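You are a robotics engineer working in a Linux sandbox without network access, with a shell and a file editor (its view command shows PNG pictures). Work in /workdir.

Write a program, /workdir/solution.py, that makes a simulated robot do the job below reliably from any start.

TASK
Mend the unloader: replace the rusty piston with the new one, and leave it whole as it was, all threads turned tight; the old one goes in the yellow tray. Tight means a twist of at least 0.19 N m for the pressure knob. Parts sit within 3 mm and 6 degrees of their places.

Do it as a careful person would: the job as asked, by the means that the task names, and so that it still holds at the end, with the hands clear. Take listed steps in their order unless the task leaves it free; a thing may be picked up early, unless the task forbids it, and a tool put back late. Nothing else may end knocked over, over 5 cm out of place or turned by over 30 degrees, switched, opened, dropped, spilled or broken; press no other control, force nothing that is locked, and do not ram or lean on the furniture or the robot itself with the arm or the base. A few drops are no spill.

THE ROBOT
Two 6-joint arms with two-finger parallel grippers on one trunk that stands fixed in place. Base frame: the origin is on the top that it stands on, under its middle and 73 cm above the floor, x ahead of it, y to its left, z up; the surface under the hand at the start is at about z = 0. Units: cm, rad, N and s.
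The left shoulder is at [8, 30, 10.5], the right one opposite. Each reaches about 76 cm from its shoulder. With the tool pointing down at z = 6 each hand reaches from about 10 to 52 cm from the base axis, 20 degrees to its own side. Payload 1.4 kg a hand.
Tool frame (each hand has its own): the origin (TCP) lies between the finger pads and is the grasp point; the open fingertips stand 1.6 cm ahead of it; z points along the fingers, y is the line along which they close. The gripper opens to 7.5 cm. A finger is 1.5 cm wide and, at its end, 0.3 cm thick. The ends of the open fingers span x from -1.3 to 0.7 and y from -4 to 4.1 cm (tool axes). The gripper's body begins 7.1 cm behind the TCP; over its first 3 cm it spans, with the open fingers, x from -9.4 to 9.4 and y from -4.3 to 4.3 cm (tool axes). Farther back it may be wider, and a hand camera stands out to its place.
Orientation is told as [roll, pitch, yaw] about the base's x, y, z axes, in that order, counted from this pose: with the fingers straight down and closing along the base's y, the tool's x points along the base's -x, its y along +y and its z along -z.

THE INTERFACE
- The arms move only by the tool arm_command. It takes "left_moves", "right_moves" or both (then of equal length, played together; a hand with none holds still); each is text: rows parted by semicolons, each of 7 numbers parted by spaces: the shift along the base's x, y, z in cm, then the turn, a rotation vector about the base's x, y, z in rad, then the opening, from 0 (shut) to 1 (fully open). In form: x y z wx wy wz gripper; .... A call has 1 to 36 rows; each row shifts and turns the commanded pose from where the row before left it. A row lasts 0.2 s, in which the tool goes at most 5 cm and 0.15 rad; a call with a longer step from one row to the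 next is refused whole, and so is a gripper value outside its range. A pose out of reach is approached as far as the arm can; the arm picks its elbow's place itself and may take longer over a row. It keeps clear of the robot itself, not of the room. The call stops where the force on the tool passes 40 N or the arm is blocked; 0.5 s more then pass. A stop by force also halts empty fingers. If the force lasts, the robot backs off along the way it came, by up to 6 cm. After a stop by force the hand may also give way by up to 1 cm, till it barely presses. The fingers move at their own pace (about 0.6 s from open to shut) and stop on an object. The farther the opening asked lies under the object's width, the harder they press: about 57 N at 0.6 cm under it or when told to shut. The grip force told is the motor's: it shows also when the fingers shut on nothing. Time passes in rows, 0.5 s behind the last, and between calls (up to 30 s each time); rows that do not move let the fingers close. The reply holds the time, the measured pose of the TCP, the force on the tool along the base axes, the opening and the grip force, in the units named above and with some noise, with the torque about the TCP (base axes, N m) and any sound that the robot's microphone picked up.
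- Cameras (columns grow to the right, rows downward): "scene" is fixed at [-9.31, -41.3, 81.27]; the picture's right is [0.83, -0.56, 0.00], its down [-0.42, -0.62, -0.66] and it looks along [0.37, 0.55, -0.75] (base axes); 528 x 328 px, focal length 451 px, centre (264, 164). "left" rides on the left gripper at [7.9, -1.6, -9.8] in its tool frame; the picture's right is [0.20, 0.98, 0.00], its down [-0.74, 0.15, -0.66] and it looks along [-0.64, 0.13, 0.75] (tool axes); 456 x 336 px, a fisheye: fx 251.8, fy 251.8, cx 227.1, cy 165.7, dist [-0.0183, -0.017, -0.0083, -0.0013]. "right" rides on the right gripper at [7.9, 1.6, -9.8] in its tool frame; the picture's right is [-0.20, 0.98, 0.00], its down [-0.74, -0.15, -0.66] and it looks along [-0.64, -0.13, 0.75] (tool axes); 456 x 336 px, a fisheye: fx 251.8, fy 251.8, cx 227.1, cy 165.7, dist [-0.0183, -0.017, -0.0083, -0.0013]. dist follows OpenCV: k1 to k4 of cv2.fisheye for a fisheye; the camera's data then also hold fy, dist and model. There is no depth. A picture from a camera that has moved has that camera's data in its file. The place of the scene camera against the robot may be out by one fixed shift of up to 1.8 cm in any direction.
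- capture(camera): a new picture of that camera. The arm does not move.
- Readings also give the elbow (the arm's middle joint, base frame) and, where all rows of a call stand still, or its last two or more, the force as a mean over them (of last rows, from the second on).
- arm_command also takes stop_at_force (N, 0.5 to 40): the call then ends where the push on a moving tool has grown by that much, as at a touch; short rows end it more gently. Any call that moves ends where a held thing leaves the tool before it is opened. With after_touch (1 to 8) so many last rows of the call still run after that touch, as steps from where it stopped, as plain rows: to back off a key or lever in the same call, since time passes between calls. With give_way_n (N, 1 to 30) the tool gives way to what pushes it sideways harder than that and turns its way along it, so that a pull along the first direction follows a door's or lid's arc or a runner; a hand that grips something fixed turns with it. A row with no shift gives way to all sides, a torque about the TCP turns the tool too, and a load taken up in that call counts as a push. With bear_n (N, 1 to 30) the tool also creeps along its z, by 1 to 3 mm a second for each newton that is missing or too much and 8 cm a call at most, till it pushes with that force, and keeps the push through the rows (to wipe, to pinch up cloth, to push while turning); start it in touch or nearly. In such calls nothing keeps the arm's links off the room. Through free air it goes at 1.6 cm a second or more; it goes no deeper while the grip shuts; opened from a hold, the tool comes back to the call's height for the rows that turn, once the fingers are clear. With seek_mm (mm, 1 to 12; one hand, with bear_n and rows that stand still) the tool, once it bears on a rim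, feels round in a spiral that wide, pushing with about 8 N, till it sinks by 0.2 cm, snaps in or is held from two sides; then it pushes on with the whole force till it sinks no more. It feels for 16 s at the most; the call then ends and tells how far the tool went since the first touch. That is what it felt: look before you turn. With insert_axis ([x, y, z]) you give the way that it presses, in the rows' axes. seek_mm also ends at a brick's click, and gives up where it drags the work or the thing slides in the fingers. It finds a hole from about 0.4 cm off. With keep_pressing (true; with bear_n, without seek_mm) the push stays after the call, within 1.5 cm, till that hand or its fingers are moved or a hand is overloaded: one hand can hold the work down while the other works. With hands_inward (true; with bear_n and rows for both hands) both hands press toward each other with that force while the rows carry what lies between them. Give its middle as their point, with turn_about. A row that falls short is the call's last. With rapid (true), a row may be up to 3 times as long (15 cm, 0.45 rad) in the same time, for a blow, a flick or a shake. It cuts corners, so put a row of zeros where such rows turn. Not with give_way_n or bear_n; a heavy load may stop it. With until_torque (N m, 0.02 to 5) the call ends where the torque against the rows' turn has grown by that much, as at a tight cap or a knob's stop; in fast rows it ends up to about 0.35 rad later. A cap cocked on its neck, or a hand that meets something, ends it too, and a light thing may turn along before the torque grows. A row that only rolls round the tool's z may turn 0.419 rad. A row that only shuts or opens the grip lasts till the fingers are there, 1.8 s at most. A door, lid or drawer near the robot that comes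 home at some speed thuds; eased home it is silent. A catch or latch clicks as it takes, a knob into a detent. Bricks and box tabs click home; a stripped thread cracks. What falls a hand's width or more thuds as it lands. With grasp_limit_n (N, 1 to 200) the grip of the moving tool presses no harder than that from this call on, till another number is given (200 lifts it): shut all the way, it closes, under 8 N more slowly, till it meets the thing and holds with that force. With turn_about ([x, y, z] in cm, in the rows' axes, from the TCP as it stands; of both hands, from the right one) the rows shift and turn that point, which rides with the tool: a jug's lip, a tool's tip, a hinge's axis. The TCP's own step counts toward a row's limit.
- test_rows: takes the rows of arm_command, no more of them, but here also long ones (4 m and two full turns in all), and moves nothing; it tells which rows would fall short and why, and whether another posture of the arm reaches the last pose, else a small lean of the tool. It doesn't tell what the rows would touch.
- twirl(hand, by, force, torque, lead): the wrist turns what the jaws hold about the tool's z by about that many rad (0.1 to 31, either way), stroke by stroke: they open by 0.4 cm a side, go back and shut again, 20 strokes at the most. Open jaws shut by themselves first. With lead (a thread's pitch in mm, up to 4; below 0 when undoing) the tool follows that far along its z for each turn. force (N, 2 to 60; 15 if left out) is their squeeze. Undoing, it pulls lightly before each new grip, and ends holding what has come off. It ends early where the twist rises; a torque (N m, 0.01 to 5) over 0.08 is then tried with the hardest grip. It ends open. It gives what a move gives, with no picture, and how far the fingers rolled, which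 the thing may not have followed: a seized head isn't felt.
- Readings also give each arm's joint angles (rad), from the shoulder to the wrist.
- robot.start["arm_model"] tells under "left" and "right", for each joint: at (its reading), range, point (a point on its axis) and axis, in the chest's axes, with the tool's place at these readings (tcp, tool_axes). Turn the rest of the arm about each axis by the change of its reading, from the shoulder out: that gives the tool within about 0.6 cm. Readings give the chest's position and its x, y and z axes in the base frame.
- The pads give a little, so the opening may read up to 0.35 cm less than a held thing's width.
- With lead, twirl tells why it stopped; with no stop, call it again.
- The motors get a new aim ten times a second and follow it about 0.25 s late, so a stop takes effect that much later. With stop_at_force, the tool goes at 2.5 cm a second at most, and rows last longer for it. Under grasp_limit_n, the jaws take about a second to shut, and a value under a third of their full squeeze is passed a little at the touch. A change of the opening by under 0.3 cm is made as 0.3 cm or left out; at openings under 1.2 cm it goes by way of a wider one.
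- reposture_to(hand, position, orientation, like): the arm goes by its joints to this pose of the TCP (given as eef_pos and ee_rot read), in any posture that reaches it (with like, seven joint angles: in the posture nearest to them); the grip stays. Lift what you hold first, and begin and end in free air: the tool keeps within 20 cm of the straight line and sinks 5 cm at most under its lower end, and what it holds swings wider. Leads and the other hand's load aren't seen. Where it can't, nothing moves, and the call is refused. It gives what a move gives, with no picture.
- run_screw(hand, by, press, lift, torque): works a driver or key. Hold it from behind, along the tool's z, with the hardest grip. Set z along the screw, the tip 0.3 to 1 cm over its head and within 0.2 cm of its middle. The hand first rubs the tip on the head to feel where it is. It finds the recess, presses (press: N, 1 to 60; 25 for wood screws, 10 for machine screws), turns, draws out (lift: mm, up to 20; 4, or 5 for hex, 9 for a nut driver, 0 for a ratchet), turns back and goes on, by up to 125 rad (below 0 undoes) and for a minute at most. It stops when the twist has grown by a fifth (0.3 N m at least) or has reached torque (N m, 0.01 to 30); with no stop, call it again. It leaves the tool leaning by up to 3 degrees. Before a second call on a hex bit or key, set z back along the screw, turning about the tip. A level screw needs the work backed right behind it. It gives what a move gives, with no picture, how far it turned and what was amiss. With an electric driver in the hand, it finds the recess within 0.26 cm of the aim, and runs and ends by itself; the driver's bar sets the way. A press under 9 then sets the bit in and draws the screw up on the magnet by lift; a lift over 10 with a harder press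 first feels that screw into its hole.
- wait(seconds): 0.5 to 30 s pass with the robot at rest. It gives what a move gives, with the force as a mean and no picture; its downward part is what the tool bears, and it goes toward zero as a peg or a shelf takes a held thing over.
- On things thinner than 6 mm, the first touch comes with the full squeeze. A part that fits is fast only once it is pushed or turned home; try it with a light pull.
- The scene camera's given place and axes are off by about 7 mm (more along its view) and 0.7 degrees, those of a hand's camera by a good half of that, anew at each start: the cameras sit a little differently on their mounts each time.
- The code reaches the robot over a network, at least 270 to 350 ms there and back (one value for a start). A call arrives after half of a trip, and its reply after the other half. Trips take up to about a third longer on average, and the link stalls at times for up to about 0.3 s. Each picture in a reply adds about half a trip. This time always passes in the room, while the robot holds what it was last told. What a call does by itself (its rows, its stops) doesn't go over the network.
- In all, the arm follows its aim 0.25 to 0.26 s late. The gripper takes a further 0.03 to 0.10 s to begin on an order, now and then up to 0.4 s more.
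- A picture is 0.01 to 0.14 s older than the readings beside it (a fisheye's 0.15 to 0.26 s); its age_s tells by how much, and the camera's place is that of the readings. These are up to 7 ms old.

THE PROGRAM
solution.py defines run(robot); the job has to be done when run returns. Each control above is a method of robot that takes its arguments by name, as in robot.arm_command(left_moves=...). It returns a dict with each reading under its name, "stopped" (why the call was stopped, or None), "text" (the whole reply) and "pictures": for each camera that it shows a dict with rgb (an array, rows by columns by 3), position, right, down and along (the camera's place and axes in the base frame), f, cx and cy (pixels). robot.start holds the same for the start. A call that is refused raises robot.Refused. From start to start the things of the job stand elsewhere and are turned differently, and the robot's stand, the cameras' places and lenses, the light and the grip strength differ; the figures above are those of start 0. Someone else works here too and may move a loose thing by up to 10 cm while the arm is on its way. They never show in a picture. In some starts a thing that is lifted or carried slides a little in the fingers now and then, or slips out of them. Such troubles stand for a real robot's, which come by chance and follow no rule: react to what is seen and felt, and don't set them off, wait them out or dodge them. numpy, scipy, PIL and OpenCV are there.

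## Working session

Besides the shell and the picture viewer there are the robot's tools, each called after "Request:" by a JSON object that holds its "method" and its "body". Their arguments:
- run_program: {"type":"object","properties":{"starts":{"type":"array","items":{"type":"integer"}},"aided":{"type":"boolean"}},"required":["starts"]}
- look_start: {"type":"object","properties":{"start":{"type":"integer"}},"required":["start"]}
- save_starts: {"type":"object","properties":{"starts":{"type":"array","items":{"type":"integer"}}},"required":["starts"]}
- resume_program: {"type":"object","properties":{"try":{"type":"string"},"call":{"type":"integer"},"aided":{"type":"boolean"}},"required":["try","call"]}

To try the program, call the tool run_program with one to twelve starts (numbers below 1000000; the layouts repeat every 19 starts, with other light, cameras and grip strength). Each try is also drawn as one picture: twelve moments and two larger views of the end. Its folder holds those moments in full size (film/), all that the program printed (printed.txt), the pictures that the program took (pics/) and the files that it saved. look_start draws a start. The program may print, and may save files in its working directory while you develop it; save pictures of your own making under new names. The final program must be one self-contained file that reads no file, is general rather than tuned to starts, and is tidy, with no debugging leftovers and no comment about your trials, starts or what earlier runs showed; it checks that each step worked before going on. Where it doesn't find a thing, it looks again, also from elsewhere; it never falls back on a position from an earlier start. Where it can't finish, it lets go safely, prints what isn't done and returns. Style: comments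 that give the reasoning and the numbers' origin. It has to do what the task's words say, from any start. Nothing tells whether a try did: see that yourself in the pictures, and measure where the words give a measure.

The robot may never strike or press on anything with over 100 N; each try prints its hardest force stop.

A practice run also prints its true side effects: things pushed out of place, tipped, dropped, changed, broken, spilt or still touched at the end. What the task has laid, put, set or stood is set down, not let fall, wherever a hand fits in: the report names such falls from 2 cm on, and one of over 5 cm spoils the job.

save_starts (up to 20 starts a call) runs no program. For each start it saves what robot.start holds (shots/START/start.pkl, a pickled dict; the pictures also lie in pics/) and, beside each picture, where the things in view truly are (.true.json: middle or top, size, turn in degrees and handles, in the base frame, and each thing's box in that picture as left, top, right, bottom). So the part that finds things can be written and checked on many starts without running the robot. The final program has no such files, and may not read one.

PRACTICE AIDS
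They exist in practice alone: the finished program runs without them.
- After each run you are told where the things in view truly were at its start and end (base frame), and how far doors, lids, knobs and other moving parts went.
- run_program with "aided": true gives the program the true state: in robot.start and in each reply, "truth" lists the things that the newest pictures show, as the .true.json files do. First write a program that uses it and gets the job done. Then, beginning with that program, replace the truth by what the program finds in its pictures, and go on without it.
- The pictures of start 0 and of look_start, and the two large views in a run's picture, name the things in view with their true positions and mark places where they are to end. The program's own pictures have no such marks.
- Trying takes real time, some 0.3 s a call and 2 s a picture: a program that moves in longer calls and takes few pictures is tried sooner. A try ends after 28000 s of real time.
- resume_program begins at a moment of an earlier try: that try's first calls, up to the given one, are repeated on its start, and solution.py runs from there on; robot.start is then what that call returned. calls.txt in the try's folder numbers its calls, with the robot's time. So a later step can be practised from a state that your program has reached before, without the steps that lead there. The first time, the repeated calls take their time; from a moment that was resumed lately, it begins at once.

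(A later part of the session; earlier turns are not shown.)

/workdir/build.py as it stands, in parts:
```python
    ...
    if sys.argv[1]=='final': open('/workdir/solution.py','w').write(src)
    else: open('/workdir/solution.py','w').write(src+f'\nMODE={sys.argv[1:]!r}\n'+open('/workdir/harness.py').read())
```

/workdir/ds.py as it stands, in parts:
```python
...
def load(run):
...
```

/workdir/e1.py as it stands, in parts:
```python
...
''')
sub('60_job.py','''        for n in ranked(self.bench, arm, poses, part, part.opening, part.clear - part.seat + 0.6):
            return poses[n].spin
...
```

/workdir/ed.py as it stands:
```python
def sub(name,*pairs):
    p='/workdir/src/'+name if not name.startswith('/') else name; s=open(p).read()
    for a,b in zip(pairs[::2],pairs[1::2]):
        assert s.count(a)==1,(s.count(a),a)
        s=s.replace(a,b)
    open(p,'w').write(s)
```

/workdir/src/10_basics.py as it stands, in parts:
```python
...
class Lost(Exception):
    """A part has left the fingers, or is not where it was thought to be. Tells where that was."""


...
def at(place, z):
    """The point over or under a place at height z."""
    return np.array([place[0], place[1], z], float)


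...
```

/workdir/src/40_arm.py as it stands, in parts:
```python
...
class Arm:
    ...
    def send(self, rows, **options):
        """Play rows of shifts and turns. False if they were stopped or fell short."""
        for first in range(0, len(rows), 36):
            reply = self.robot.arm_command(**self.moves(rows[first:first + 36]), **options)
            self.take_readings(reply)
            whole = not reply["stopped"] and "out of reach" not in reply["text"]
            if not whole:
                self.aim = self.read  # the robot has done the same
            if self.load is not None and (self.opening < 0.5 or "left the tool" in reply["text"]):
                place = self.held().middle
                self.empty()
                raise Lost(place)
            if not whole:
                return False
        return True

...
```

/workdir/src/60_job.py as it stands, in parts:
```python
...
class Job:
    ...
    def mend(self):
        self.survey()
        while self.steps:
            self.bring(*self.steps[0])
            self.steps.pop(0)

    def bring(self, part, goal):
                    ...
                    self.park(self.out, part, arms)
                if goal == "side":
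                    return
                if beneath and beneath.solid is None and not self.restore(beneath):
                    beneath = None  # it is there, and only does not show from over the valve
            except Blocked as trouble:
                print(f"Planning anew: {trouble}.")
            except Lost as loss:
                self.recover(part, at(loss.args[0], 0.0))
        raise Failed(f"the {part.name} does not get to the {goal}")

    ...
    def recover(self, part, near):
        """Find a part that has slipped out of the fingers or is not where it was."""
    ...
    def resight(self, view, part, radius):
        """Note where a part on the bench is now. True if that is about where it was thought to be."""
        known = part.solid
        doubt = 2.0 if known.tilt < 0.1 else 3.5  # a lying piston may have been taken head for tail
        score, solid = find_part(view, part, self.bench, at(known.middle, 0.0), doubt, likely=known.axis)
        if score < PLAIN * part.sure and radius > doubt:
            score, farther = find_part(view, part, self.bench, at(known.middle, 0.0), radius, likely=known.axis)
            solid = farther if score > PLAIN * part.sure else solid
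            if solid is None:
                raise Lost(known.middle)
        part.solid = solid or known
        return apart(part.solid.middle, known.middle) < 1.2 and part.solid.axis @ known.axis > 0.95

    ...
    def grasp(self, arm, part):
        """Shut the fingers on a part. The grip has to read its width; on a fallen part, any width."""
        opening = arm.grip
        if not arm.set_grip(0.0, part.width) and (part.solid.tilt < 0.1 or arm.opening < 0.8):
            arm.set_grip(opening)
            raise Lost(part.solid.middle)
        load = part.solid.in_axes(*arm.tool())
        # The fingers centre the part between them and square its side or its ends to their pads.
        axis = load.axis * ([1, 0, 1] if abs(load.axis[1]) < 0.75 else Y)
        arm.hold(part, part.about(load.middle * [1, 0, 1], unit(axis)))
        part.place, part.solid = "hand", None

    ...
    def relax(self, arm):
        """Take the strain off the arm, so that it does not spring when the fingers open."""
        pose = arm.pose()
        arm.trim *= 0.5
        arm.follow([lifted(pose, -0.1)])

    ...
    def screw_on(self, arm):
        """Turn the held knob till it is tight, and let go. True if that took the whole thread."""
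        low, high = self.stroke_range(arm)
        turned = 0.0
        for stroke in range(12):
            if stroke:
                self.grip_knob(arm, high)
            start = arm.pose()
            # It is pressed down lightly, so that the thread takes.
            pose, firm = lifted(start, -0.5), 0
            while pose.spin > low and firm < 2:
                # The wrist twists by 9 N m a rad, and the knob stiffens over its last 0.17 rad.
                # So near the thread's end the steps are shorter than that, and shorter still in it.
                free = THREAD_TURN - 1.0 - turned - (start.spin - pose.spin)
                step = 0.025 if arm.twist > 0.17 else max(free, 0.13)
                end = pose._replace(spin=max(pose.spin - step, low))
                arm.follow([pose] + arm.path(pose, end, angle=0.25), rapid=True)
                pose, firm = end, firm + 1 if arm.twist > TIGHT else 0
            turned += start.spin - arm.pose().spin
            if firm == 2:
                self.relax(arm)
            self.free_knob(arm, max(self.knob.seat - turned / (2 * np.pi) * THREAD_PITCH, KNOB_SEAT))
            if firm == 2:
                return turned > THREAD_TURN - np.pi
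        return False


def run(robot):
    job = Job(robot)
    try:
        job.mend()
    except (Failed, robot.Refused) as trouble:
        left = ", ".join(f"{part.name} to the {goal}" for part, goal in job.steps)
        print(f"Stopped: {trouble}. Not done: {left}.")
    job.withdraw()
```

```bash
cd /workdir && python - <<'E'
from ed import sub
sub('10_basics.py','''    """A part has left the fingers, or is not where it was thought to be. Tells where that was."""
''','''    """A part has left the fingers, or is not where it was thought to be. Tells how, and where that was."""
''')
sub('40_arm.py','raise Lost(place)','raise Lost("has slipped out of the fingers", place)')
sub('60_job.py','raise Lost(known.middle)','raise Lost("is not where it was", known.middle)',
 'raise Lost(part.solid.middle)','raise Lost("is not between the fingers", part.solid.middle)',
 '''                self.recover(part, at(loss.args[0], 0.0))
''','''                how, where = loss.args
                print(f"The {part.name} {how}.")
                self.recover(part, at(where, 0.0))
''',
 '''            if firm == 2:
                self.relax(arm)
''','''            if firm == 2:
                print(f"The knob holds {arm.twist:.2f} N m after {turned / (2 * np.pi):.2f} turns.")
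                self.relax(arm)
''',
 '''        job.mend()
''','''        job.mend()
        print("Done: the new piston is in the valve and the rusty one in the tray.")
''')
sub('/workdir/harness.py','raise Lost(place)','raise Lost("was dropped on purpose",place)')
E
python build.py dev; cat anom.py
```

```text
import sys,re,glob,numpy as np
for d in sys.argv[1:]:
    step='';cnt={};last='';out=[];nw=0
    for l in open(d+'/out.txt'):
        l=l.rstrip()
        if l.startswith('> ') and l.split()[1] in('take_from_valve','take_from_bench','park','scrap','insert','recover'): step=l.replace('_from','')
        if l.startswith('> wiggle'): nw+=1
        m=re.search(r'\[([^\]]*)\]',l)
        if l.startswith('  HELD'):
            v=np.array(m.group(1).split(),float); t=float(l.split('tilt')[1].split()[0])
            if abs(v).max()>.4 or abs(t-float(l.split()[-1]))>6: out.append(step[2:28]+' | '+l.replace('true-believed (tool axes)',''))
        if l.startswith('  PART'):
            v=np.array(m.group(1).split(),float)
            if 'CHANGED' in l or abs(v).max()>1.2 or ('unseen' not in l and abs(float(l.split('tilt')[1].split()[0])-float(l.split('believed')[1].split()[0]))>12): out.append(step[2:28]+' | '+l)
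        if l.startswith('  VALVEFIX'):
            v=np.array(m.group(1).split(),float)
            if abs(v).max()>.3: out.append(step[2:28]+' | '+l)
        if l.startswith(('  SLID','  DROP','> recover','Stopped','CRASH')) or (l.startswith('  GRASP') and 'pitch 0.0' not in l): out.append(step[2:28]+' | '+l)
        if l.startswith('> insert') or l.startswith('> take') or l.startswith('> park'): cnt[l.split()[1][:4]]=cnt.get(l.split()[1][:4],0)+1
        if l.startswith('  INVALVE') and float(l.split('#')[1].split()[1])<.4: out.append(l)
        if l.startswith('cpu'): last=l
        if '!!' in l: out.append(step[2:28]+' | '+l[:22]+l[l.index('F['):][:150])
        if l.startswith('  LEAFLET') and abs(float(l.split()[2]))>1: out.append(l)
        if l.startswith('  TRAY') and abs(np.array(m.group(1).split(),float)).max()>.9: out.append(l)
        if l.startswith('  CAL') and l.split()[2]!=l.split()[4]: out.append(l[:20])
    print(d,'wiggles',nw,cnt,last); print('\n'.join('   '+o for o in out)) if out else 0
```

Request:
{"method": "run_program", "body": {"starts": [103,112,113,114,115,116,117,118], "aided": true}}

```text
start 103: the program ran to its end; ended at 888 s after 609 calls; force stops 0; side effects: none; picture: runs/039_start103/film.png
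truly, at the start (base frame, cm): new piston middle [37.0, -9.5, 2.2], turned 72.0 degrees; pressure knob middle [29.5, -3.0, 7.4], turned -90.0 degrees; scrap top [20.1, -16.1, 0.4], turned -68.0 degrees; green spray tip middle [37.3, 26.5, 2.1], turned -90.0 degrees; red spray tip middle [32.9, 26.5, 2.1], turned -90.0 degrees; nozzle cone middle [30.5, -33.0, 3.4], turned -90.0 degrees; black spray tip middle [28.5, 26.5, 2.1], turned -90.0 degrees; rotor middle [33.5, -41.0, 1.9], turned -90.0 degrees; white spray tip middle [24.1, 26.5, 2.1], turned -90.0 degrees; control panel middle [32.0, 46.5, 2.3], turned -90.0 degrees; gauze filter middle [24.5, -41.0, 1.3], turned -90.0 degrees; leaflet middle [57.9, 46.5, 13.3], turned -90.0 degrees; nozzle inlet body middle [30.5, -52.0, 2.2], turned -90.0 degrees; yellow tray middle [20.1, -16.1, 1.1], turned -68.0 degrees; pressure gauge middle [18.3, 42.0, 1.4], turned -65.0 degrees; leaflet middle [57.9, -52.0, 13.3], turned -90.0 degrees
truly, at the end (base frame, cm): new piston middle [29.5, -3.0, 5.2], turned 88.0 degrees; pressure knob middle [29.5, -3.0, 7.4], turned 80.0 degrees; rusty piston middle [20.0, -16.3, 2.6], turned -92.0 degrees; scrap top [20.1, -16.1, 0.4], turned -68.0 degrees; nozzle cone middle [30.5, -33.0, 3.4], turned -90.0 degrees; gauze filter middle [24.5, -41.0, 1.3], turned -90.0 degrees; rotor middle [33.5, -41.0, 1.9], turned -90.0 degrees; yellow tray middle [20.1, -16.1, 1.1], turned -68.0 degrees; nozzle inlet body middle [30.5, -52.0, 2.2], turned -90.0 degrees; leaflet middle [57.9, 46.5, 13.3], turned -90.0 degrees; leaflet middle [57.9, -52.0, 13.3], turned -90.0 degrees; leaflet middle [51.1, -3.2, 13.3], turned -87.0 degrees
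['Done: the new piston is in the valve and the rusty one in the tray.', 'END', 'cpu 31 t 888.1 calls 609']

start 112: the program ran to its end; ended at 636 s after 388 calls; force stops 0; side effects: none; picture: runs/039_start112/film.png
truly, at the start (base frame, cm): new piston middle [25.0, -9.2, 2.2], turned 63.0 degrees; pressure knob middle [29.5, -3.0, 7.4], turned -90.0 degrees; scrap top [32.8, 14.8, 0.4], turned -148.0 degrees; green spray tip middle [37.3, 26.5, 2.1], turned -90.0 degrees; red spray tip middle [32.9, 26.5, 2.1], turned -90.0 degrees; nozzle cone middle [30.5, -33.0, 3.4], turned -90.0 degrees; black spray tip middle [28.5, 26.5, 2.1], turned -90.0 degrees; rotor middle [33.5, -41.0, 1.9], turned -90.0 degrees; white spray tip middle [24.1, 26.5, 2.1], turned -90.0 degrees; yellow tray middle [32.8, 14.8, 1.1], turned -148.0 degrees; control panel middle [32.0, 46.5, 2.3], turned -90.0 degrees; gauze filter middle [24.5, -41.0, 1.3], turned -90.0 degrees; yellow spray tip middle [19.7, 26.5, 2.1], turned -90.0 degrees; hour meter middle [18.5, 34.0, 1.3], turned -102.0 degrees; leaflet middle [57.9, 46.5, 13.3], turned -90.0 degrees; nozzle inlet body middle [30.5, -52.0, 2.2], turned -90.0 degrees
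truly, at the end (base frame, cm): new piston middle [29.5, -3.0, 5.2], turned 64.0 degrees; pressure knob middle [29.5, -3.0, 7.4], turned 100.0 degrees; rusty piston middle [33.2, 11.1, 2.6], turned -38.0 degrees; scrap top [32.8, 14.8, 0.4], turned -148.0 degrees; hour meter middle [18.5, 34.0, 1.3], turned -102.0 degrees; yellow spray tip middle [19.7, 26.5, 2.1], turned -90.0 degrees; white spray tip middle [24.1, 26.5, 2.1], turned -90.0 degrees; nozzle cone middle [30.5, -33.0, 3.4], turned -90.0 degrees; black spray tip middle [28.5, 26.5, 2.1], turned -90.0 degrees; gauze filter middle [24.5, -41.0, 1.3], turned -90.0 degrees; pressure gauge middle [18.3, 42.0, 1.4], turned -65.0 degrees; red spray tip middle [32.9, 26.5, 2.1], turned -90.0 degrees; rotor middle [33.5, -41.0, 1.9], turned -90.0 degrees; control panel middle [32.0, 46.5, 2.3], turned -90.0 degrees; green spray tip middle [37.3, 26.5, 2.1], turned -90.0 degrees; nozzle inlet body middle [30.5, -52.0, 2.2], turned -90.0 degrees
['Done: the new piston is in the valve and the rusty one in the tray.', 'END', 'cpu 24 t 635.7 calls 388']

start 113: the program ran to its end; ended at 598 s after 382 calls; force stops 0; side effects: none; picture: runs/039_start113/film.png
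truly, at the start (base frame, cm): new piston middle [32.8, -9.6, 2.2], turned 102.0 degrees; pressure knob middle [34.5, 2.0, 7.4], turned -90.0 degrees; scrap top [22.3, -2.6, 0.4], turned -93.0 degrees; red spray tip middle [37.9, 31.5, 2.1], turned -90.0 degrees; green spray tip middle [42.3, 31.5, 2.1], turned -90.0 degrees; nozzle cone middle [35.5, -28.0, 3.4], turned -90.0 degrees; black spray tip middle [33.5, 31.5, 2.1], turned -90.0 degrees; rotor middle [38.5, -36.0, 1.9], turned -90.0 degrees; white spray tip middle [29.1, 31.5, 2.1], turned -90.0 degrees; gauze filter middle [29.5, -36.0, 1.3], turned -90.0 degrees; yellow spray tip middle [24.7, 31.5, 2.1], turned -90.0 degrees; nozzle inlet body middle [35.5, -47.0, 2.2], turned -90.0 degrees; hour meter middle [23.5, 39.0, 1.3], turned -102.0 degrees; control panel middle [37.0, 51.5, 2.3], turned -90.0 degrees; pressure gauge middle [23.3, 47.0, 1.4], turned -65.0 degrees; leaflet middle [57.6, 6.9, 13.3], turned -94.0 degrees
truly, at the end (base frame, cm): pressure knob middle [34.5, 2.0, 7.4], turned 69.0 degrees; rusty piston middle [22.3, -2.7, 2.6], turned 157.0 degrees; scrap top [22.3, -2.6, 0.4], turned -93.0 degrees; white spray tip middle [29.1, 31.5, 2.1], turned -90.0 degrees; hour meter middle [23.5, 39.0, 1.3], turned -102.0 degrees; gauze filter middle [29.5, -36.0, 1.3], turned -90.0 degrees; black spray tip middle [33.5, 31.5, 2.1], turned -90.0 degrees; nozzle cone middle [35.5, -28.0, 3.4], turned -90.0 degrees; pressure gauge middle [23.3, 47.0, 1.4], turned -65.0 degrees; red spray tip middle [37.9, 31.5, 2.1], turned -90.0 degrees; rotor middle [38.5, -36.0, 1.9], turned -90.0 degrees; nozzle inlet body middle [35.5, -47.0, 2.2], turned -90.0 degrees; green spray tip middle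 [42.3, 31.5, 2.1], turned -90.0 degrees; control panel middle [37.0, 51.5, 2.3], turned -90.0 degrees; yellow tray middle [22.3, -2.6, 1.1], turned -93.0 degrees; leaflet middle [62.9, -47.0, 13.3], turned -90.0 degrees
['Done: the new piston is in the valve and the rusty one in the tray.', 'END', 'cpu 22 t 598.1 calls 382']

start 114: the program ran to its end; ended at 577 s after 355 calls; force stops 0; side effects: none; picture: runs/039_start114/film.png
truly, at the start (base frame, cm): new piston middle [38.5, 5.2, 2.2], turned -63.0 degrees; pressure knob middle [29.5, 2.0, 7.4], turned -90.0 degrees; scrap top [16.3, -1.6, 0.4], turned 167.0 degrees; green spray tip middle [37.3, 31.5, 2.1], turned -90.0 degrees; red spray tip middle [32.9, 31.5, 2.1], turned -90.0 degrees; nozzle cone middle [30.5, -28.0, 3.4], turned -90.0 degrees; rotor middle [33.5, -36.0, 1.9], turned -90.0 degrees; black spray tip middle [28.5, 31.5, 2.1], turned -90.0 degrees; white spray tip middle [24.1, 31.5, 2.1], turned -90.0 degrees; gauze filter middle [24.5, -36.0, 1.3], turned -90.0 degrees; yellow spray tip middle [19.7, 31.5, 2.1], turned -90.0 degrees; nozzle inlet body middle [30.5, -47.0, 2.2], turned -90.0 degrees; control panel middle [32.0, 51.5, 2.3], turned -90.0 degrees; leaflet middle [57.9, -47.0, 13.3], turned -90.0 degrees; hour meter middle [18.5, 39.0, 1.3], turned -102.0 degrees; leaflet middle [57.9, 51.5, 13.3], turned -90.0 degrees
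truly, at the end (base frame, cm): pressure knob middle [29.5, 2.0, 7.4], turned 121.0 degrees; rusty piston middle [16.4, -2.3, 2.6], turned -104.0 degrees; scrap top [16.3, -1.6, 0.4], turned 167.0 degrees; yellow spray tip middle [19.7, 31.5, 2.1], turned -90.0 degrees; white spray tip middle [24.1, 31.5, 2.1], turned -90.0 degrees; black spray tip middle [28.5, 31.5, 2.1], turned -90.0 degrees; gauze filter middle [24.5, -36.0, 1.3], turned -90.0 degrees; hour meter middle [18.5, 39.0, 1.3], turned -102.0 degrees; nozzle cone middle [30.5, -28.0, 3.4], turned -90.0 degrees; red spray tip middle [32.9, 31.5, 2.1], turned -90.0 degrees; rotor middle [33.5, -36.0, 1.9], turned -90.0 degrees; pressure gauge middle [18.3, 47.0, 1.4], turned -65.0 degrees; green spray tip middle [37.3, 31.5, 2.1], turned -90.0 degrees; nozzle inlet body middle [30.5, -47.0, 2.2], turned -90.0 degrees; control panel middle [32.0, 51.5, 2.3], turned -90.0 degrees; soap knob middle [18.8, 53.9, 0.9], turned -130.0 degrees
['Done: the new piston is in the valve and the rusty one in the tray.', 'END', 'cpu 23 t 576.4 calls 355']

start 115: the program ran to its end; ended at 564 s after 357 calls; force stops 0; side effects: none; picture: runs/039_start115/film.png
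truly, at the start (base frame, cm): new piston middle [26.3, -2.5, 2.2], turned 46.0 degrees; pressure knob middle [34.5, 2.0, 7.4], turned -90.0 degrees; scrap top [34.5, -13.8, 0.4], turned -59.0 degrees; red spray tip middle [37.9, 31.5, 2.1], turned -90.0 degrees; green spray tip middle [42.3, 31.5, 2.1], turned -90.0 degrees; nozzle cone middle [35.5, -28.0, 3.4], turned -90.0 degrees; black spray tip middle [33.5, 31.5, 2.1], turned -90.0 degrees; rotor middle [38.5, -36.0, 1.9], turned -90.0 degrees; white spray tip middle [29.1, 31.5, 2.1], turned -90.0 degrees; gauze filter middle [29.5, -36.0, 1.3], turned -90.0 degrees; yellow spray tip middle [24.7, 31.5, 2.1], turned -90.0 degrees; yellow tray middle [34.5, -13.8, 1.1], turned -59.0 degrees; nozzle inlet body middle [35.5, -47.0, 2.2], turned -90.0 degrees; hour meter middle [23.5, 39.0, 1.3], turned -102.0 degrees; control panel middle [37.0, 51.5, 2.3], turned -90.0 degrees; pressure gauge middle [23.3, 47.0, 1.4], turned -65.0 degrees
truly, at the end (base frame, cm): pressure knob middle [34.5, 2.0, 7.4], turned 63.0 degrees; rusty piston middle [33.8, -11.8, 2.6], turned -102.0 degrees; scrap top [34.5, -13.8, 0.4], turned -59.0 degrees; white spray tip middle [29.1, 31.5, 2.1], turned -90.0 degrees; gauze filter middle [29.5, -36.0, 1.3], turned -90.0 degrees; black spray tip middle [33.5, 31.5, 2.1], turned -90.0 degrees; nozzle cone middle [35.5, -28.0, 3.4], turned -90.0 degrees; red spray tip middle [37.9, 31.5, 2.1], turned -90.0 degrees; rotor middle [38.5, -36.0, 1.9], turned -90.0 degrees; green spray tip middle [42.3, 31.5, 2.1], turned -90.0 degrees; nozzle inlet body middle [35.5, -47.0, 2.2], turned -90.0 degrees; control panel middle [37.0, 51.5, 2.3], turned -90.0 degrees; yellow tray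 middle [34.5, -13.8, 1.1], turned -59.0 degrees; leaflet middle [62.9, -47.0, 13.3], turned -90.0 degrees; leaflet middle [62.9, 51.5, 13.3], turned -90.0 degrees
['Done: the new piston is in the valve and the rusty one in the tray.', 'END', 'cpu 23 t 563.3 calls 357']

start 116: the program ran to its end; ended at 556 s after 352 calls; force stops 0; side effects: none; picture: runs/039_start116/film.png
truly, at the start (base frame, cm): new piston middle [19.6, 20.4, 2.2], turned 55.0 degrees; pressure knob middle [34.5, 7.0, 7.4], turned -90.0 degrees; scrap top [24.4, -5.8, 0.4], turned -85.0 degrees; rotor middle [38.5, -31.0, 1.9], turned -90.0 degrees; red spray tip middle [37.9, 36.5, 2.1], turned -90.0 degrees; green spray tip middle [42.3, 36.5, 2.1], turned -90.0 degrees; nozzle cone middle [35.5, -23.0, 3.4], turned -90.0 degrees; black spray tip middle [33.5, 36.5, 2.1], turned -90.0 degrees; gauze filter middle [29.5, -31.0, 1.3], turned -90.0 degrees; white spray tip middle [29.1, 36.5, 2.1], turned -90.0 degrees; nozzle inlet body middle [35.5, -42.0, 2.2], turned -90.0 degrees; yellow spray tip middle [24.7, 36.5, 2.1], turned -90.0 degrees; hour meter middle [23.5, 44.0, 1.3], turned -102.0 degrees; leaflet middle [62.9, -42.0, 13.3], turned -90.0 degrees; control panel middle [37.0, 56.5, 2.3], turned -90.0 degrees; leaflet middle [57.5, 6.8, 13.3], turned -86.0 degrees
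truly, at the end (base frame, cm): pressure knob middle [34.5, 7.0, 7.4], turned 56.0 degrees; rusty piston middle [24.5, -6.0, 2.6], turned 177.0 degrees; scrap top [24.4, -5.8, 0.4], turned -85.0 degrees; yellow spray tip middle [24.7, 36.5, 2.1], turned -90.0 degrees; white spray tip middle [29.1, 36.5, 2.1], turned -90.0 degrees; gauze filter middle [29.5, -31.0, 1.3], turned -90.0 degrees; hour meter middle [23.5, 44.0, 1.3], turned -102.0 degrees; black spray tip middle [33.5, 36.5, 2.1], turned -90.0 degrees; nozzle cone middle [35.5, -23.0, 3.4], turned -90.0 degrees; red spray tip middle [37.9, 36.5, 2.1], turned -90.0 degrees; nozzle inlet body middle [35.5, -42.0, 2.2], turned -90.0 degrees; rotor middle [38.5, -31.0, 1.9], turned -90.0 degrees; pressure gauge middle [23.3, 52.0, 1.4], turned -65.0 degrees; green spray tip middle [42.3, 36.5, 2.1], turned -90.0 degrees; soap knob middle [23.8, 58.9, 0.9], turned -130.0 degrees; control panel middle [37.0, 56.5, 2.3], turned -90.0 degrees
['Done: the new piston is in the valve and the rusty one in the tray.', 'END', 'cpu 26 t 555.5 calls 352']

start 117: the program ran to its end; ended at 568 s after 357 calls; force stops 0; side effects: none; picture: runs/039_start117/film.png
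truly, at the start (base frame, cm): new piston middle [29.6, -9.5, 2.2], turned 134.0 degrees; pressure knob middle [34.5, 2.0, 7.4], turned -90.0 degrees; scrap top [19.3, 7.3, 0.4], turned 152.0 degrees; red spray tip middle [37.9, 31.5, 2.1], turned -90.0 degrees; green spray tip middle [42.3, 31.5, 2.1], turned -90.0 degrees; black spray tip middle [33.5, 31.5, 2.1], turned -90.0 degrees; nozzle cone middle [35.5, -28.0, 3.4], turned -90.0 degrees; rotor middle [38.5, -36.0, 1.9], turned -90.0 degrees; white spray tip middle [29.1, 31.5, 2.1], turned -90.0 degrees; gauze filter middle [29.5, -36.0, 1.3], turned -90.0 degrees; yellow spray tip middle [24.7, 31.5, 2.1], turned -90.0 degrees; hour meter middle [23.5, 39.0, 1.3], turned -102.0 degrees; nozzle inlet body middle [35.5, -47.0, 2.2], turned -90.0 degrees; control panel middle [37.0, 51.5, 2.3], turned -90.0 degrees; pressure gauge middle [23.3, 47.0, 1.4], turned -65.0 degrees; leaflet middle [52.3, 7.2, 13.3], turned -90.0 degrees
truly, at the end (base frame, cm): pressure knob middle [34.5, 2.0, 7.4], turned 52.0 degrees; rusty piston middle [19.3, 7.6, 2.6], turned -96.0 degrees; scrap top [19.3, 7.3, 0.4], turned 152.0 degrees; yellow spray tip middle [24.7, 31.5, 2.1], turned -90.0 degrees; white spray tip middle [29.1, 31.5, 2.1], turned -90.0 degrees; hour meter middle [23.5, 39.0, 1.3], turned -102.0 degrees; gauze filter middle [29.5, -36.0, 1.3], turned -90.0 degrees; black spray tip middle [33.5, 31.5, 2.1], turned -90.0 degrees; pressure gauge middle [23.3, 47.0, 1.4], turned -65.0 degrees; nozzle cone middle [35.5, -28.0, 3.4], turned -90.0 degrees; red spray tip middle [37.9, 31.5, 2.1], turned -90.0 degrees; rotor middle [38.5, -36.0, 1.9], turned -90.0 degrees; green spray tip middle [42.3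, 31.5, 2.1], turned -90.0 degrees; nozzle inlet body middle [35.5, -47.0, 2.2], turned -90.0 degrees; soap knob middle [23.8, 53.9, 0.9], turned -130.0 degrees; control panel middle [37.0, 51.5, 2.3], turned -90.0 degrees
['Done: the new piston is in the valve and the rusty one in the tray.', 'END', 'cpu 25 t 567.6 calls 357']

start 118: the program ran to its end; ended at 591 s after 388 calls; force stops 0; side effects: none; picture: runs/039_start118/film.png
truly, at the start (base frame, cm): new piston middle [40.4, 13.9, 2.2], turned -53.0 degrees; pressure knob middle [34.5, -3.0, 7.4], turned -90.0 degrees; scrap top [22.7, -19.6, 0.4], turned -128.0 degrees; red spray tip middle [37.9, 26.5, 2.1], turned -90.0 degrees; green spray tip middle [42.3, 26.5, 2.1], turned -90.0 degrees; nozzle cone middle [35.5, -33.0, 3.4], turned -90.0 degrees; black spray tip middle [33.5, 26.5, 2.1], turned -90.0 degrees; white spray tip middle [29.1, 26.5, 2.1], turned -90.0 degrees; rotor middle [38.5, -41.0, 1.9], turned -90.0 degrees; yellow spray tip middle [24.7, 26.5, 2.1], turned -90.0 degrees; gauze filter middle [29.5, -41.0, 1.3], turned -90.0 degrees; control panel middle [37.0, 46.5, 2.3], turned -90.0 degrees; hour meter middle [23.5, 34.0, 1.3], turned -102.0 degrees; pressure gauge middle [23.3, 42.0, 1.4], turned -65.0 degrees; yellow tray middle [22.7, -19.6, 1.1], turned -128.0 degrees; nozzle inlet body middle [35.5, -52.0, 2.2], turned -90.0 degrees
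truly, at the end (base frame, cm): new piston middle [34.5, -3.0, 5.2], turned -128.0 degrees; piston guide middle [34.5, -3.0, 5.9], turned -88.0 degrees; blue spring middle [34.5, -2.9, 8.1], turned -150.0 degrees; pressure knob middle [34.5, -3.0, 7.4], turned 136.0 degrees; rusty piston middle [22.8, -20.1, 2.6], turned -102.0 degrees; scrap top [22.7, -19.6, 0.4], turned -128.0 degrees; hour meter middle [23.5, 34.0, 1.3], turned -102.0 degrees; yellow spray tip middle [24.7, 26.5, 2.1], turned -90.0 degrees; white spray tip middle [29.1, 26.5, 2.1], turned -90.0 degrees; pressure gauge middle [23.3, 42.0, 1.4], turned -65.0 degrees; gauze filter middle [29.5, -41.0, 1.3], turned -90.0 degrees; nozzle cone middle [35.5, -33.0, 3.4], turned -90.0 degrees; black spray tip middle [33.5, 26.5, 2.1], turned -90.0 degrees; yellow tray middle [22.7, -19.6, 1.1], turned -128.0 degrees; soap knob middle [23.8, 48.9, 0.9], turned -130.0 degrees; red spray tip middle [37.9, 26.5, 2.1], turned -90.0 degrees
['Done: the new piston is in the valve and the rusty one in the tray.', 'END', 'cpu 24 t 591.3 calls 388']
```

```bash
cd /workdir && python anom.py runs/039_start* | cut -c1-200; grep -h "knob holds" runs/039_start*/out.txt; awk '/> insert.*knob/{f=1} f' runs/039_start103/out.txt | head -75 | cut -c1-150
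```

```text
runs/039_start103 wiggles 28 {'take': 10, 'park': 5, 'inse': 6} cpu 31 t 888.1 calls 609
     CAL left 5 of 6 dq
runs/039_start112 wiggles 7 {'take': 8, 'park': 3, 'inse': 4} cpu 24 t 635.7 calls 388
   take_valve knob #41 t72.3 |   HELD knob #82  [-0.45 -0.18  0.03] tilt 1 believed 0.2
runs/039_start113 wiggles 4 {'take': 8, 'park': 3, 'inse': 4} cpu 22 t 598.1 calls 382
runs/039_start114 wiggles 4 {'take': 8, 'park': 3, 'inse': 4} cpu 23 t 576.4 calls 355
runs/039_start115 wiggles 4 {'take': 8, 'park': 3, 'inse': 4} cpu 23 t 563.3 calls 357
runs/039_start116 wiggles 4 {'take': 8, 'park': 3, 'inse': 4} cpu 26 t 555.5 calls 352
   scrap left rusty piston #1 |   HELD rusty piston #166  [ 0.17 -0.12  0.42] tilt 1 believed 1.8
runs/039_start117 wiggles 4 {'take': 8, 'park': 3, 'inse': 4} cpu 25 t 567.6 calls 357
runs/039_start118 wiggles 4 {'take': 9, 'park': 4, 'inse': 5} cpu 24 t 591.3 calls 388
   insert right knob spring # |   HELD knob #320  [-0.23  0.19  0.91] tilt 3 believed 2.8
   insert right knob spring # |   SLID knob #320 [-0.02  0.02  0.89]
The knob holds 0.81 N m after 4.02 turns.
The knob holds 0.83 N m after 4.01 turns.
The knob holds 0.84 N m after 4.00 turns.
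The knob holds 0.72 N m after 3.99 turns.
The knob holds 1.05 N m after 3.99 turns.
The knob holds 0.68 N m after 4.00 turns.
The knob holds 0.62 N m after 4.00 turns.
The knob holds 0.78 N m after 4.02 turns.
> insert right knob spring #358 t503.3
   #359 t508.2 r n17 [29.72, -2.23, 16.37] [-0.039, 0.023, 2.578] F[-0.7, 0.1, -0.2] Tz0.02 op4.41  
  HELD knob #360 true-believed (tool axes) [-0.08  0.11 -0.06] tilt 1 believed 0.1
  VALVEFIX [-0.07 -0.03  0.01]
   #361 t510.7 r n6 [29.72, -2.16, 13.19] [-0.031, 0.023, 2.582] F[2.3, 2.6, 1.0] Tz0.04 op4.41  
  HELD knob #362 true-believed (tool axes) [0.05 0.07 0.03] tilt 1 believed 0.4
  VALVEFIX [ 0.02 -0.07 -0.02]
  INVALVE spring #362 0.91 [0.08 0.   6.1 ]
   #363 t512.2 r n1 [29.57, -2.21, 13.48] [-0.035, 0.023, 2.581] F[2.7, 2.9, 0.2] Tz0.02 op4.4  
   #364 t513.3 r n1 [29.51, -2.27, 13.49] [-0.036, 0.023, 2.581] F[-0.8, -1.5, -1.3] Tz0.02 op4.4  
   #365 t514.3 r n1 [29.7, -1.94, 13.65] [-0.049, 0.023, 2.578] F[1.2, 1.6, -1.0] Tz0.01 op4.4  
   #366 t515.4 r n1 [29.64, -2.08, 13.55] [-0.037, 0.023, 2.578] F[-0.2, 1.2, 1.1] Tz0.03 op4.4  
  HELD knob #367 true-believed (tool axes) [ 0.1  -0.06 -0.01] tilt 1 believed 0.2
  VALVEFIX [ 0.1  -0.04  0.01]
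  INVALVE spring #367 0.91 [ 0.08 -0.08  6.3 ]
   #368 t516.9 r n1 [29.39, -2.3, 13.2] [-0.026, 0.022, 2.58] F[2.5, 3.6, 1.4] Tz0.03 op4.4  
   #369 t517.9 r n1 [29.53, -2.06, 13.63] [-0.039, 0.028, 2.578] F[1.9, 1.8, 0.8] Tz0.0 op4.4  
   #370 t518.9 r n1 [29.61, -2.04, 13.54] [-0.039, 0.024, 2.576] F[-2.6, -3.1, -1.8] Tz-0.04 op4.4  
   #371 t522.0 r n11 [29.62, -1.97, 9.42] [-0.044, 0.026, 2.574] F[1.0, 0.4, 0.4] Tz-0.02 op4.4  
> lower_in right knob #371 t522.0
   #372 t523.0 r n1 [29.58, -2.03, 9.08] [-0.044, 0.026, 2.574] F[0.2, 0.0, -0.9] Tz-0.02 op4.4  
   #373 t524.0 r n1 [29.65, -2.03, 8.81] [-0.042, 0.024, 2.574] F[-0.4, 0.4, -0.1] Tz0.01 op4.4  
   #374 t525.0 r n1 [29.61, -2.01, 8.63] [-0.04, 0.024, 2.581] F[2.6, 0.8, 3.0] Tz-0.02 op4.4  
   #375 t526.0 r n1 [29.6, -1.99, 8.6] [-0.04, 0.028, 2.581] F[0.0, -1.1, 3.3] Tz0.0 op4.4  
> wiggle right #375 t526.0
   #376 t529.0 r n11 [29.58, -1.98, 8.62] [-0.042, 0.026, 2.576] F[0.2, 0.7, 4.0] Tz0.01 op4.4  
> wiggle right #376 t529.0
   #377 t532.1 r n11 [29.61, -2.01, 8.62] [-0.04, 0.028, 2.576] F[0.2, 1.3, 3.8] Tz0.04 op4.4  
> wiggle right #377 t532.1
   #378 t535.1 r n11 [29.59, -1.97, 8.61] [-0.037, 0.021, 2.576] F[-0.5, -0.3, 3.1] Tz0.02 op4.4  
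   #379 t537.9 r n10 [29.62, -2.04, 13.43] [-0.03, 0.021, 2.578] F[-0.7, -1.8, -1.9] Tz0.0 op4.4  
  HELD knob #380 true-believed (tool axes) [ 0.02  0.02 -0.03] tilt 1 believed 0.5
  VALVEFIX [ 0.01 -0.03 -0.  ]
  INVALVE spring #380 0.85 [ 0.08 -0.08  6.3 ]
   #381 t539.4 r n1 [29.43, -2.11, 13.34] [-0.038, 0.024, 2.578] F[0.3, 0.5, -0.5] Tz0.02 op4.4  
   #382 t540.4 r n1 [29.51, -2.19, 13.49] [-0.037, 0.028, 2.578] F[-3.2, -3.5, -3.0] Tz0.03 op4.4  
   #383 t541.5 r n1 [29.54, -1.94, 13.67] [-0.042, 0.028, 2.583] F[-1.5, -3.2, -1.7] Tz-0.03 op4.4  
   #384 t542.5 r n1 [29.6, -2.04, 13.5] [-0.033, 0.023, 2.581] F[0.2, 0.2, -0.2] Tz0.01 op4.4  
  HELD knob #385 true-believed (tool axes) [-0.17 -0.01 -0.02] tilt 1 believed 0.4
  VALVEFIX [-0.08  0.07  0.  ]
  INVALVE spring #385 0.83 [0.08 0.   6.3 ]
   #386 t544.1 r n1 [29.47, -2.31, 13.16] [-0.031, 0.024, 2.574] F[-1.3, -2.0, -1.3] Tz-0.01 op4.4  
   #387 t545.1 r n1 [29.59, -2.08, 13.75] [-0.041, 0.024, 2.576] F[0.6, 3.0, -0.1] Tz-0.02 op4.4  
   #388 t546.1 r n1 [29.52, -2.0, 13.45] [-0.038, 0.028, 2.587] F[0.7, 0.6, 0.9] Tz0.02 op4.4  
   #389 t547.2 r n1 [29.72, -2.07, 13.45] [-0.037, 0.024, 2.578] F[-2.4, -3.2, -2.2] Tz-0.03 op4.4  
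   #390 t550.2 r n11 [29.73, -2.07, 9.45] [-0.038, 0.024, 2.576] F[-0.3, 0.1, 0.2] Tz-0.02 op4.4  
> lower_in right knob #390 t550.2
   #391 t551.2 r n1 [29.65, -2.04, 9.04] [-0.035, 0.024, 2.576] F[0.8, 1.2, 0.1] Tz0.03 op4.4  
   #392 t552.2 r n1 [29.72, -2.11, 8.73] [-0.037, 0.025, 2.574] F[1.9, 3.8, 0.7] Tz-0.03 op4.4  
   #393 t553.3 r n1 [29.65, -2.04, 8.61] [-0.037, 0.025, 2.576] F[0.5, 1.7, 3.4] Tz0.0 op4.4  
   #394 t554.3 r n1 [29.64, -2.05, 8.62] [-0.044, 0.025, 2.576] F[-0.1, 2.2, 3.7] Tz-0.01 op4.4  
> wiggle right #394 t554.3
   #395 t557.3 r n11 [29.64, -2.08, 8.63] [-0.051, 0.026, 2.574] F[1.1, 1.1, 4.6] Tz0.02 op4.4  
> wiggle right #395 t557.3
   #396 t560.4 r n11 [29.69, -2.11, 8.62] [-0.047, 0.023, 2.574] F[0.5, 2.9, 4.8] Tz-0.04 op4.4  
> wiggle right #396 t560.4
   #397 t563.4 r n11 [29.67, -2.12, 8.62] [-0.046, 0.023, 2.574] F[1.4, 2.6, 2.8] Tz0.01 op4.4  
   #398 t566.2 r n10 [29.71, -2.25, 13.09] [-0.037, 0.021, 2.578] F[1.8, 2.9, 0.4] Tz-0.01 op4.4  
  HELD knob #399 true-believed (tool axes) [0.04 0.05 0.05] tilt 1 believed 0.3
  VALVEFIX [-0.01 -0.04 -0.04]
  INVALVE spring #399 0.84 [ 0.08 -0.08  6.3 ]
   #400 t567.8 r n1 [29.43, -2.19, 13.38] [-0.035, 0.021, 2.578] F[0.3, 0.6, -0.9] Tz0.03 op4.4  
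   #401 t568.8 r n1 [29.51, -2.06, 13.99] [-0.038, 0.028, 2.581] F[-0.7, -2.2, -0.4] Tz0.04 op4.4  
   #402 t569.8 r n1 [29.71, -2.0, 13.65] [-0.04, 0.024, 2.58] F[-0.1, -1.1, -1.2] Tz0.01 op4.4  
   #403 t570.9 r n1 [29.64, -2.01, 13.41] [-0.037, 0.026, 2.582] F[-0.6, -0.6, -1.7] Tz0.0 op4.4  
  HELD knob #404 true-believed (tool axes) [-0.06 -0.03 -0.07] tilt 0 believed 0.2
  VALVEFIX [0.01 0.   0.05]
  INVALVE spring #404 0.90 [ 0.08 -0.08  6.3 ]
   #405 t572.4 r n1 [29.47, -2.2, 13.11] [-0.026, 0.026, 2.581] F[0.7, 0.9, 0.2] Tz-0.01 op4.4  
   #406 t573.4 r n1 [29.53, -2.21, 13.37] [-0.035, 0.025, 2.574] F[0.0, 0.2, -1.2] Tz0.02 op4.4  
   #407 t574.4 r n1 [29.64, -1.96, 13.72] [-0.047, 0.021, 2.578] F[-1.4, 0.1, -0.9] Tz-0.03 op4.4  
   #408 t575.4 r n1 [29.64, -1.95, 13.71] [-0.047, 0.026, 2.578] F[-0.8, -0.1, -0.3] Tz-0.01 op4.4  
   #409 t576.4 r n1 [29.59, -2.04, 13.23] [-0.028, 0.019, 2.58] F[-2.5, -3.0, -3.3] Tz-0.03 op4.4  
   #410 t579.3 r n10 [29.72, -2.1, 9.29] [-0.026, 0.017, 2.579] F[0.2, 0.5, -0.7] Tz-0.02 op4.4  
> lower_in right knob #410 t579.3
```

```bash
cd /workdir && sed -n 1,40p ds.py; awk '/> insert.*knob/{f=1} f' runs/039_start103/out.txt | tail -n +76 | grep -v "^   #" | head -60 | cut -c1-130; grep -E "CAL|BENCH" runs/039_start103/out.txt
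```

```text
"""dataset of logged views"""
import pickle,glob,numpy as np,cv2
import sol
from sol import *
np.set_printoptions(suppress=True,precision=2,linewidth=200)
NAMES={'knob':'pressure knob','spring':'blue spring','guide':'piston guide','rusty piston':'rusty piston','new piston':'new piston'}
class S: pass
def steps(run):
    out=[]
    for l in open(run+'/out.txt'):
        if l.startswith('> '):
            w=l.split(); out.append((int(w[-2][1:]),' '.join(w[1:-2])))
    return out
def load(run):
    D=pickle.load(open(run+'/log.pkl','rb')); st=steps(run); out=[]
    lastb=[v['bench'] for v in D['views'] if v['bench']][-1]
    for v in D['views']:
        name,kw,o=D['log'][v['n']]; s=S(); s.run=run; s.n=v['n']; s.side=v['side']; s.raw=v
        s.step=[x for n,x in st if n<v['n'] and x.split()[0] in('take','take_from_valve','take_from_bench','park','scrap','insert','survey','set_down','recover')][-1]
        s.pic=o['pictures'][v['side'] or 'scene']; s.tool=v['tool']; s.load=v['load'] and Solid(*v['load'])
        s.parts={p.name:p for p in make_parts()}
        for n,pl,so in v['parts']: s.parts[n].place=pl; s.parts[n].solid=so and s.parts[n].placed(*so)
        b=v['bench'] or lastb; s.bench=Bench(Valve(*b['valve']),list(s.parts.values())); s.bench.tray=b['tray'] and Tray(*b['tray']); s.bench.leaflet=Edge(*b['leaflet'])
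        s.truth={}
        if o.get('truth') is not None:
            off=s.bench.valve.foot-D['valve']
            for t in o['truth']:
                for k,n in NAMES.items():
                    if t['name']==n: s.truth[k]=(np.array(t['centre'])+off,t['tilt'],t)
        out.append(s)
    return out
def view(s):
    v=View(s.pic,s.raw['mount'],s.raw['opening'])
    if s.side: v.eye,v.axes=s.raw['eye'].copy(),s.raw['axes'].copy()
    return s.bench.colour(v)
def held(s): p,a=s.tool; return Solid(s.load.sections,p+a@s.load.foot,a@s.load.axis)
def crop(v,P,half=40,scale=4,pts=(),gain=None,text=''):
    u=np.round(v.project(np.array(P,float))).astype(int); M=np.float32([[scale,0,-(u[0]-half)*scale+(scale-1)/2],[0,scale,-(u[1]-half)*scale+(scale-1)/2]])
    im=v.rgb if gain is None else v.rgb*gain
    im=np.ascontiguousarray(np.clip(cv2.warpAffine(im,M,(2*half*scale,)*2,flags=cv2.INTER_CUBIC),0,255).astype(np.uint8))
> wiggle right #414 t583.4
> wiggle right #415 t586.4
> wiggle right #416 t589.6
> park right knob #418 t595.5
  SPOT knob (array([19.06, -2.4 ,  0.  ]), np.float64(1.2)) pitch 0.00
  HELD knob #426 true-believed (tool axes) [-0.01 -0.04  0.1 ] tilt 0 believed 0.1
  FOUND knob #434 r2.0 0.84 (array([19.48, -2.33,  3.06]), 0)
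  PART knob #434 [ 0.08  0.03 -0.08] tilt 0 believed 0 same at [19.48 -2.33  3.06]
  GRASP knob right spin 1.05 pitch 0.0 op 7.1
> take_from_bench knob #435 t612.4
  FOUND knob #437 r2.0 0.88 (array([19.51, -2.41,  3.04]), 0)
  PART knob #437 [ 0.05  0.11 -0.06] tilt 0 believed 0 same at [19.51 -2.41  3.04]
  FOUND knob #439 r2.0 0.86 (array([19.4 , -2.36,  3.06]), 0)
  PART knob #439 [ 0.16  0.06 -0.09] tilt 0 believed 0 same at [19.4  -2.36  3.06]
  FOUND knob #442 r2.0 0.72 (array([19.32, -2.3 ,  3.11]), 0)
  PART knob #442 [ 0.25  0.   -0.14] tilt 0 believed 0 same at [19.32 -2.3   3.11]
  HELD knob #447 true-believed (tool axes) [ 0.07 -0.18  0.12] tilt 1 believed 0.1
> insert right knob spring #447 t628.3
  HELD knob #449 true-believed (tool axes) [-0.11 -0.01 -0.01] tilt 1 believed 0.3
  VALVEFIX [-0.1   0.09 -0.  ]
  HELD knob #451 true-believed (tool axes) [ 0.04 -0.01 -0.01] tilt 1 believed 0.4
  VALVEFIX [ 0.02 -0.04 -0.03]
  INVALVE spring #451 0.90 [ 0.08 -0.08  6.3 ]
  HELD knob #456 true-believed (tool axes) [ 0.06  0.01 -0.02] tilt 1 believed 0.6
  VALVEFIX [ 0.09 -0.04  0.04]
  INVALVE spring #456 0.89 [ 0.08 -0.08  6.3 ]
> lower_in right knob #459 t646.2
> wiggle right #463 t650.5
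> wiggle right #464 t653.5
> wiggle right #465 t656.5
  HELD knob #468 true-believed (tool axes) [ 0.05  0.02 -0.03] tilt 1 believed 0.4
  VALVEFIX [ 0.06 -0.04 -0.01]
  INVALVE spring #468 0.91 [ 0.08 -0.08  6.3 ]
  HELD knob #473 true-believed (tool axes) [-0.13  0.02 -0.04] tilt 1 believed 0.2
  VALVEFIX [-0.07  0.06 -0.02]
  INVALVE spring #473 0.86 [ 0.08 -0.08  6.3 ]
> lower_in right knob #477 t673.6
> wiggle right #481 t677.7
> wiggle right #482 t680.7
> wiggle right #483 t683.7
  HELD knob #486 true-believed (tool axes) [ 0.16  0.05 -0.02] tilt 1 believed 0.3
  VALVEFIX [ 0.07 -0.07 -0.  ]
  INVALVE spring #486 0.89 [ 0.08 -0.08  6.3 ]
  HELD knob #491 true-believed (tool axes) [ 0.    0.03 -0.09] tilt 1 believed 0.3
  VALVEFIX [-0.04  0.04  0.02]
  INVALVE spring #491 0.86 [ 0.08 -0.08  6.3 ]
> lower_in right knob #497 t703.0
> wiggle right #501 t707.1
> wiggle right #502 t710.2
> wiggle right #503 t713.2
> park right knob #505 t719.2
  SPOT knob (array([19.06, -2.4 ,  0.  ]), np.float64(1.2)) pitch 0.01
  HELD knob #513 true-believed (tool axes) [0.02 0.02 0.02] tilt 1 believed 0.3
  FOUND knob #522 r2.0 0.89 (array([19.45, -2.5 ,  3.08]), 0)
  PART knob #522 [ 0.01 -0.   -0.11] tilt 0 believed 0 same at [19.45 -2.5   3.08]
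  GRASP knob right spin 1.05 pitch 0.0 op 7.1
> take_from_bench knob #523 t737.2
  FOUND knob #525 r2.0 0.90 (array([19.56, -2.55,  3.11]), 0)
  PART knob #525 [-0.1   0.05 -0.13] tilt 0 believed 0 same at [19.56 -2.55  3.11]
  FOUND knob #527 r2.0 0.91 (array([19.4, -2.5,  3.1]), 0)
  CAL right 6 of 6 dq [ 0.36  0.35  0.13  1.64 -1.37  0.85] shift [ 1.51 -1.18 -0.1 ] mount [ 0.04 -0.13 -0.92]
  CAL left 5 of 6 dq [-0.01 -0.01 -0.14 -2.89 -0.09  1.17] shift [-1.29  0.68  0.07] mount [ 0.22 -0.02  0.16]
  BENCH valve [29.56 -2.4   0.  ] -0.01 main right leaflet [41.96 -2.4   0.  ] [1.   0.06 0.  ] tray (array([ 20.  , -15.91,   0.  ]), 112)
```

```bash
cd /workdir && cat > t60.py <<'E'
import pickle,sys,numpy as np
np.set_printoptions(suppress=True,precision=2,linewidth=200)
D=pickle.load(open(sys.argv[1]+'/log.pkl','rb')); lo,hi=int(sys.argv[2]),int(sys.argv[3])
for v in D['views']:
    if lo<=v['n']<=hi and v['load'] is not None:
        o=D['log'][v['n']][2]; T={t['name']:t for t in o['truth']}
        p,ax=v['tool']; sec,foot,axis=v['load']; f=p+ax@foot; a=ax@axis
        k=T.get('pressure knob'); s=T.get('blue spring')
        print(v['n'],'believed mid',f+3*a-v['bench']['valve'][0],'axis',a[:2],'true',k and np.array(k['centre'])-D['valve'],k and k['tilt'],'spring',s and (np.array(s['centre'])-D['valve'],s['tilt']))
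E
python t60.py runs/039_start103 355 620
```

```text
358 believed mid [-10.1    0.55   5.18] axis [0.   0.01] true [-9.9  0.4  5.1] 0 spring (array([0.1, 0. , 8.1]), 0)
360 believed mid [ 0.25  0.13 16.34] axis [ 0. -0.] true [ 0.2  0.1 16.4] 1 spring (array([0.1, 0. , 8.1]), 0)
362 believed mid [ 0.32  0.12 13.11] axis [0.   0.01] true [ 0.3  0.1 13.1] 1 spring (array([0.1, 0. , 8.1]), 0)
367 believed mid [ 0.29  0.17 13.5 ] axis [0. 0.] true [ 0.3  0.2 13.5] 1 spring (array([0.1, 0. , 8.1]), 0)
380 believed mid [ 0.31  0.21 13.37] axis [0.01 0.01] true [ 0.3  0.2 13.4] 1 spring (array([0.1, 0. , 8.1]), 0)
385 believed mid [ 0.16  0.27 13.48] axis [0. 0.] true [ 0.1  0.3 13.5] 1 spring (array([0.1, 0. , 8.1]), 0)
399 believed mid [ 0.28  0.02 13.01] axis [0.01 0.  ] true [ 0.3  0.  13. ] 1 spring (array([0.1, 0. , 8.1]), 0)
404 believed mid [ 0.24  0.25 13.38] axis [0. 0.] true [ 0.2  0.3 13.4] 0 spring (array([0.1, 0. , 8.1]), 0)
426 believed mid [-10.22   0.06  10.1 ] axis [ 0. -0.] true [-10.2   0.1  10. ] 0 spring (array([0.1, 0. , 8.1]), 0)
447 believed mid [-10.09   0.26   5.42] axis [0. 0.] true [-9.9  0.3  5.3] 1 spring (array([0.1, 0. , 8.1]), 0)
449 believed mid [ 0.19  0.23 16.59] axis [ 0.   -0.01] true [ 0.2  0.2 16.6] 1 spring (array([0.1, 0. , 8.1]), 0)
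451 believed mid [ 0.28 -0.03 13.16] axis [0.   0.01] true [ 0.3  0.  13.2] 1 spring (array([0.1, 0. , 8.1]), 0)
456 believed mid [ 0.35  0.21 13.42] axis [0.01 0.01] true [ 0.3  0.2 13.4] 1 spring (array([0.1, 0. , 8.1]), 0)
468 believed mid [ 0.34  0.1  13.46] axis [0.   0.01] true [ 0.3  0.1 13.5] 1 spring (array([0.1, 0. , 8.1]), 0)
473 believed mid [ 0.15  0.2  13.43] axis [0. 0.] true [ 0.1  0.2 13.5] 1 spring (array([0.1, 0. , 8.1]), 0)
486 believed mid [ 0.26  0.16 13.58] axis [0. 0.] true [ 0.3  0.1 13.6] 1 spring (array([0.1, 0. , 8.1]), 0)
491 believed mid [ 0.17  0.27 13.43] axis [0. 0.] true [ 0.2  0.2 13.5] 1 spring (array([0.1, 0. , 8.1]), 0)
513 believed mid [-10.1    0.03  10.22] axis [ 0.   -0.01] true [-10.1   0.   10.2] 1 spring (array([0.1, 0. , 8.1]), 0)
536 believed mid [-10.04   0.04   5.34] axis [-0.  0.] true [-9.9  0.1  5.2] 0 spring (array([0.1, 0. , 8.1]), 0)
538 believed mid [ 0.19  0.12 16.52] axis [-0.   -0.01] true [ 0.2  0.1 16.6] 1 spring (array([0.1, 0. , 8.1]), 0)
540 believed mid [ 0.31 -0.07 13.35] axis [-0. -0.] true [ 0.3 -0.1 13.4] 1 spring (array([0.1, 0. , 8.1]), 0)
546 believed mid [ 0.29  0.27 13.37] axis [ 0. -0.] true [ 0.3  0.3 13.4] 1 spring (array([0.1, 0. , 8.1]), 0)
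```

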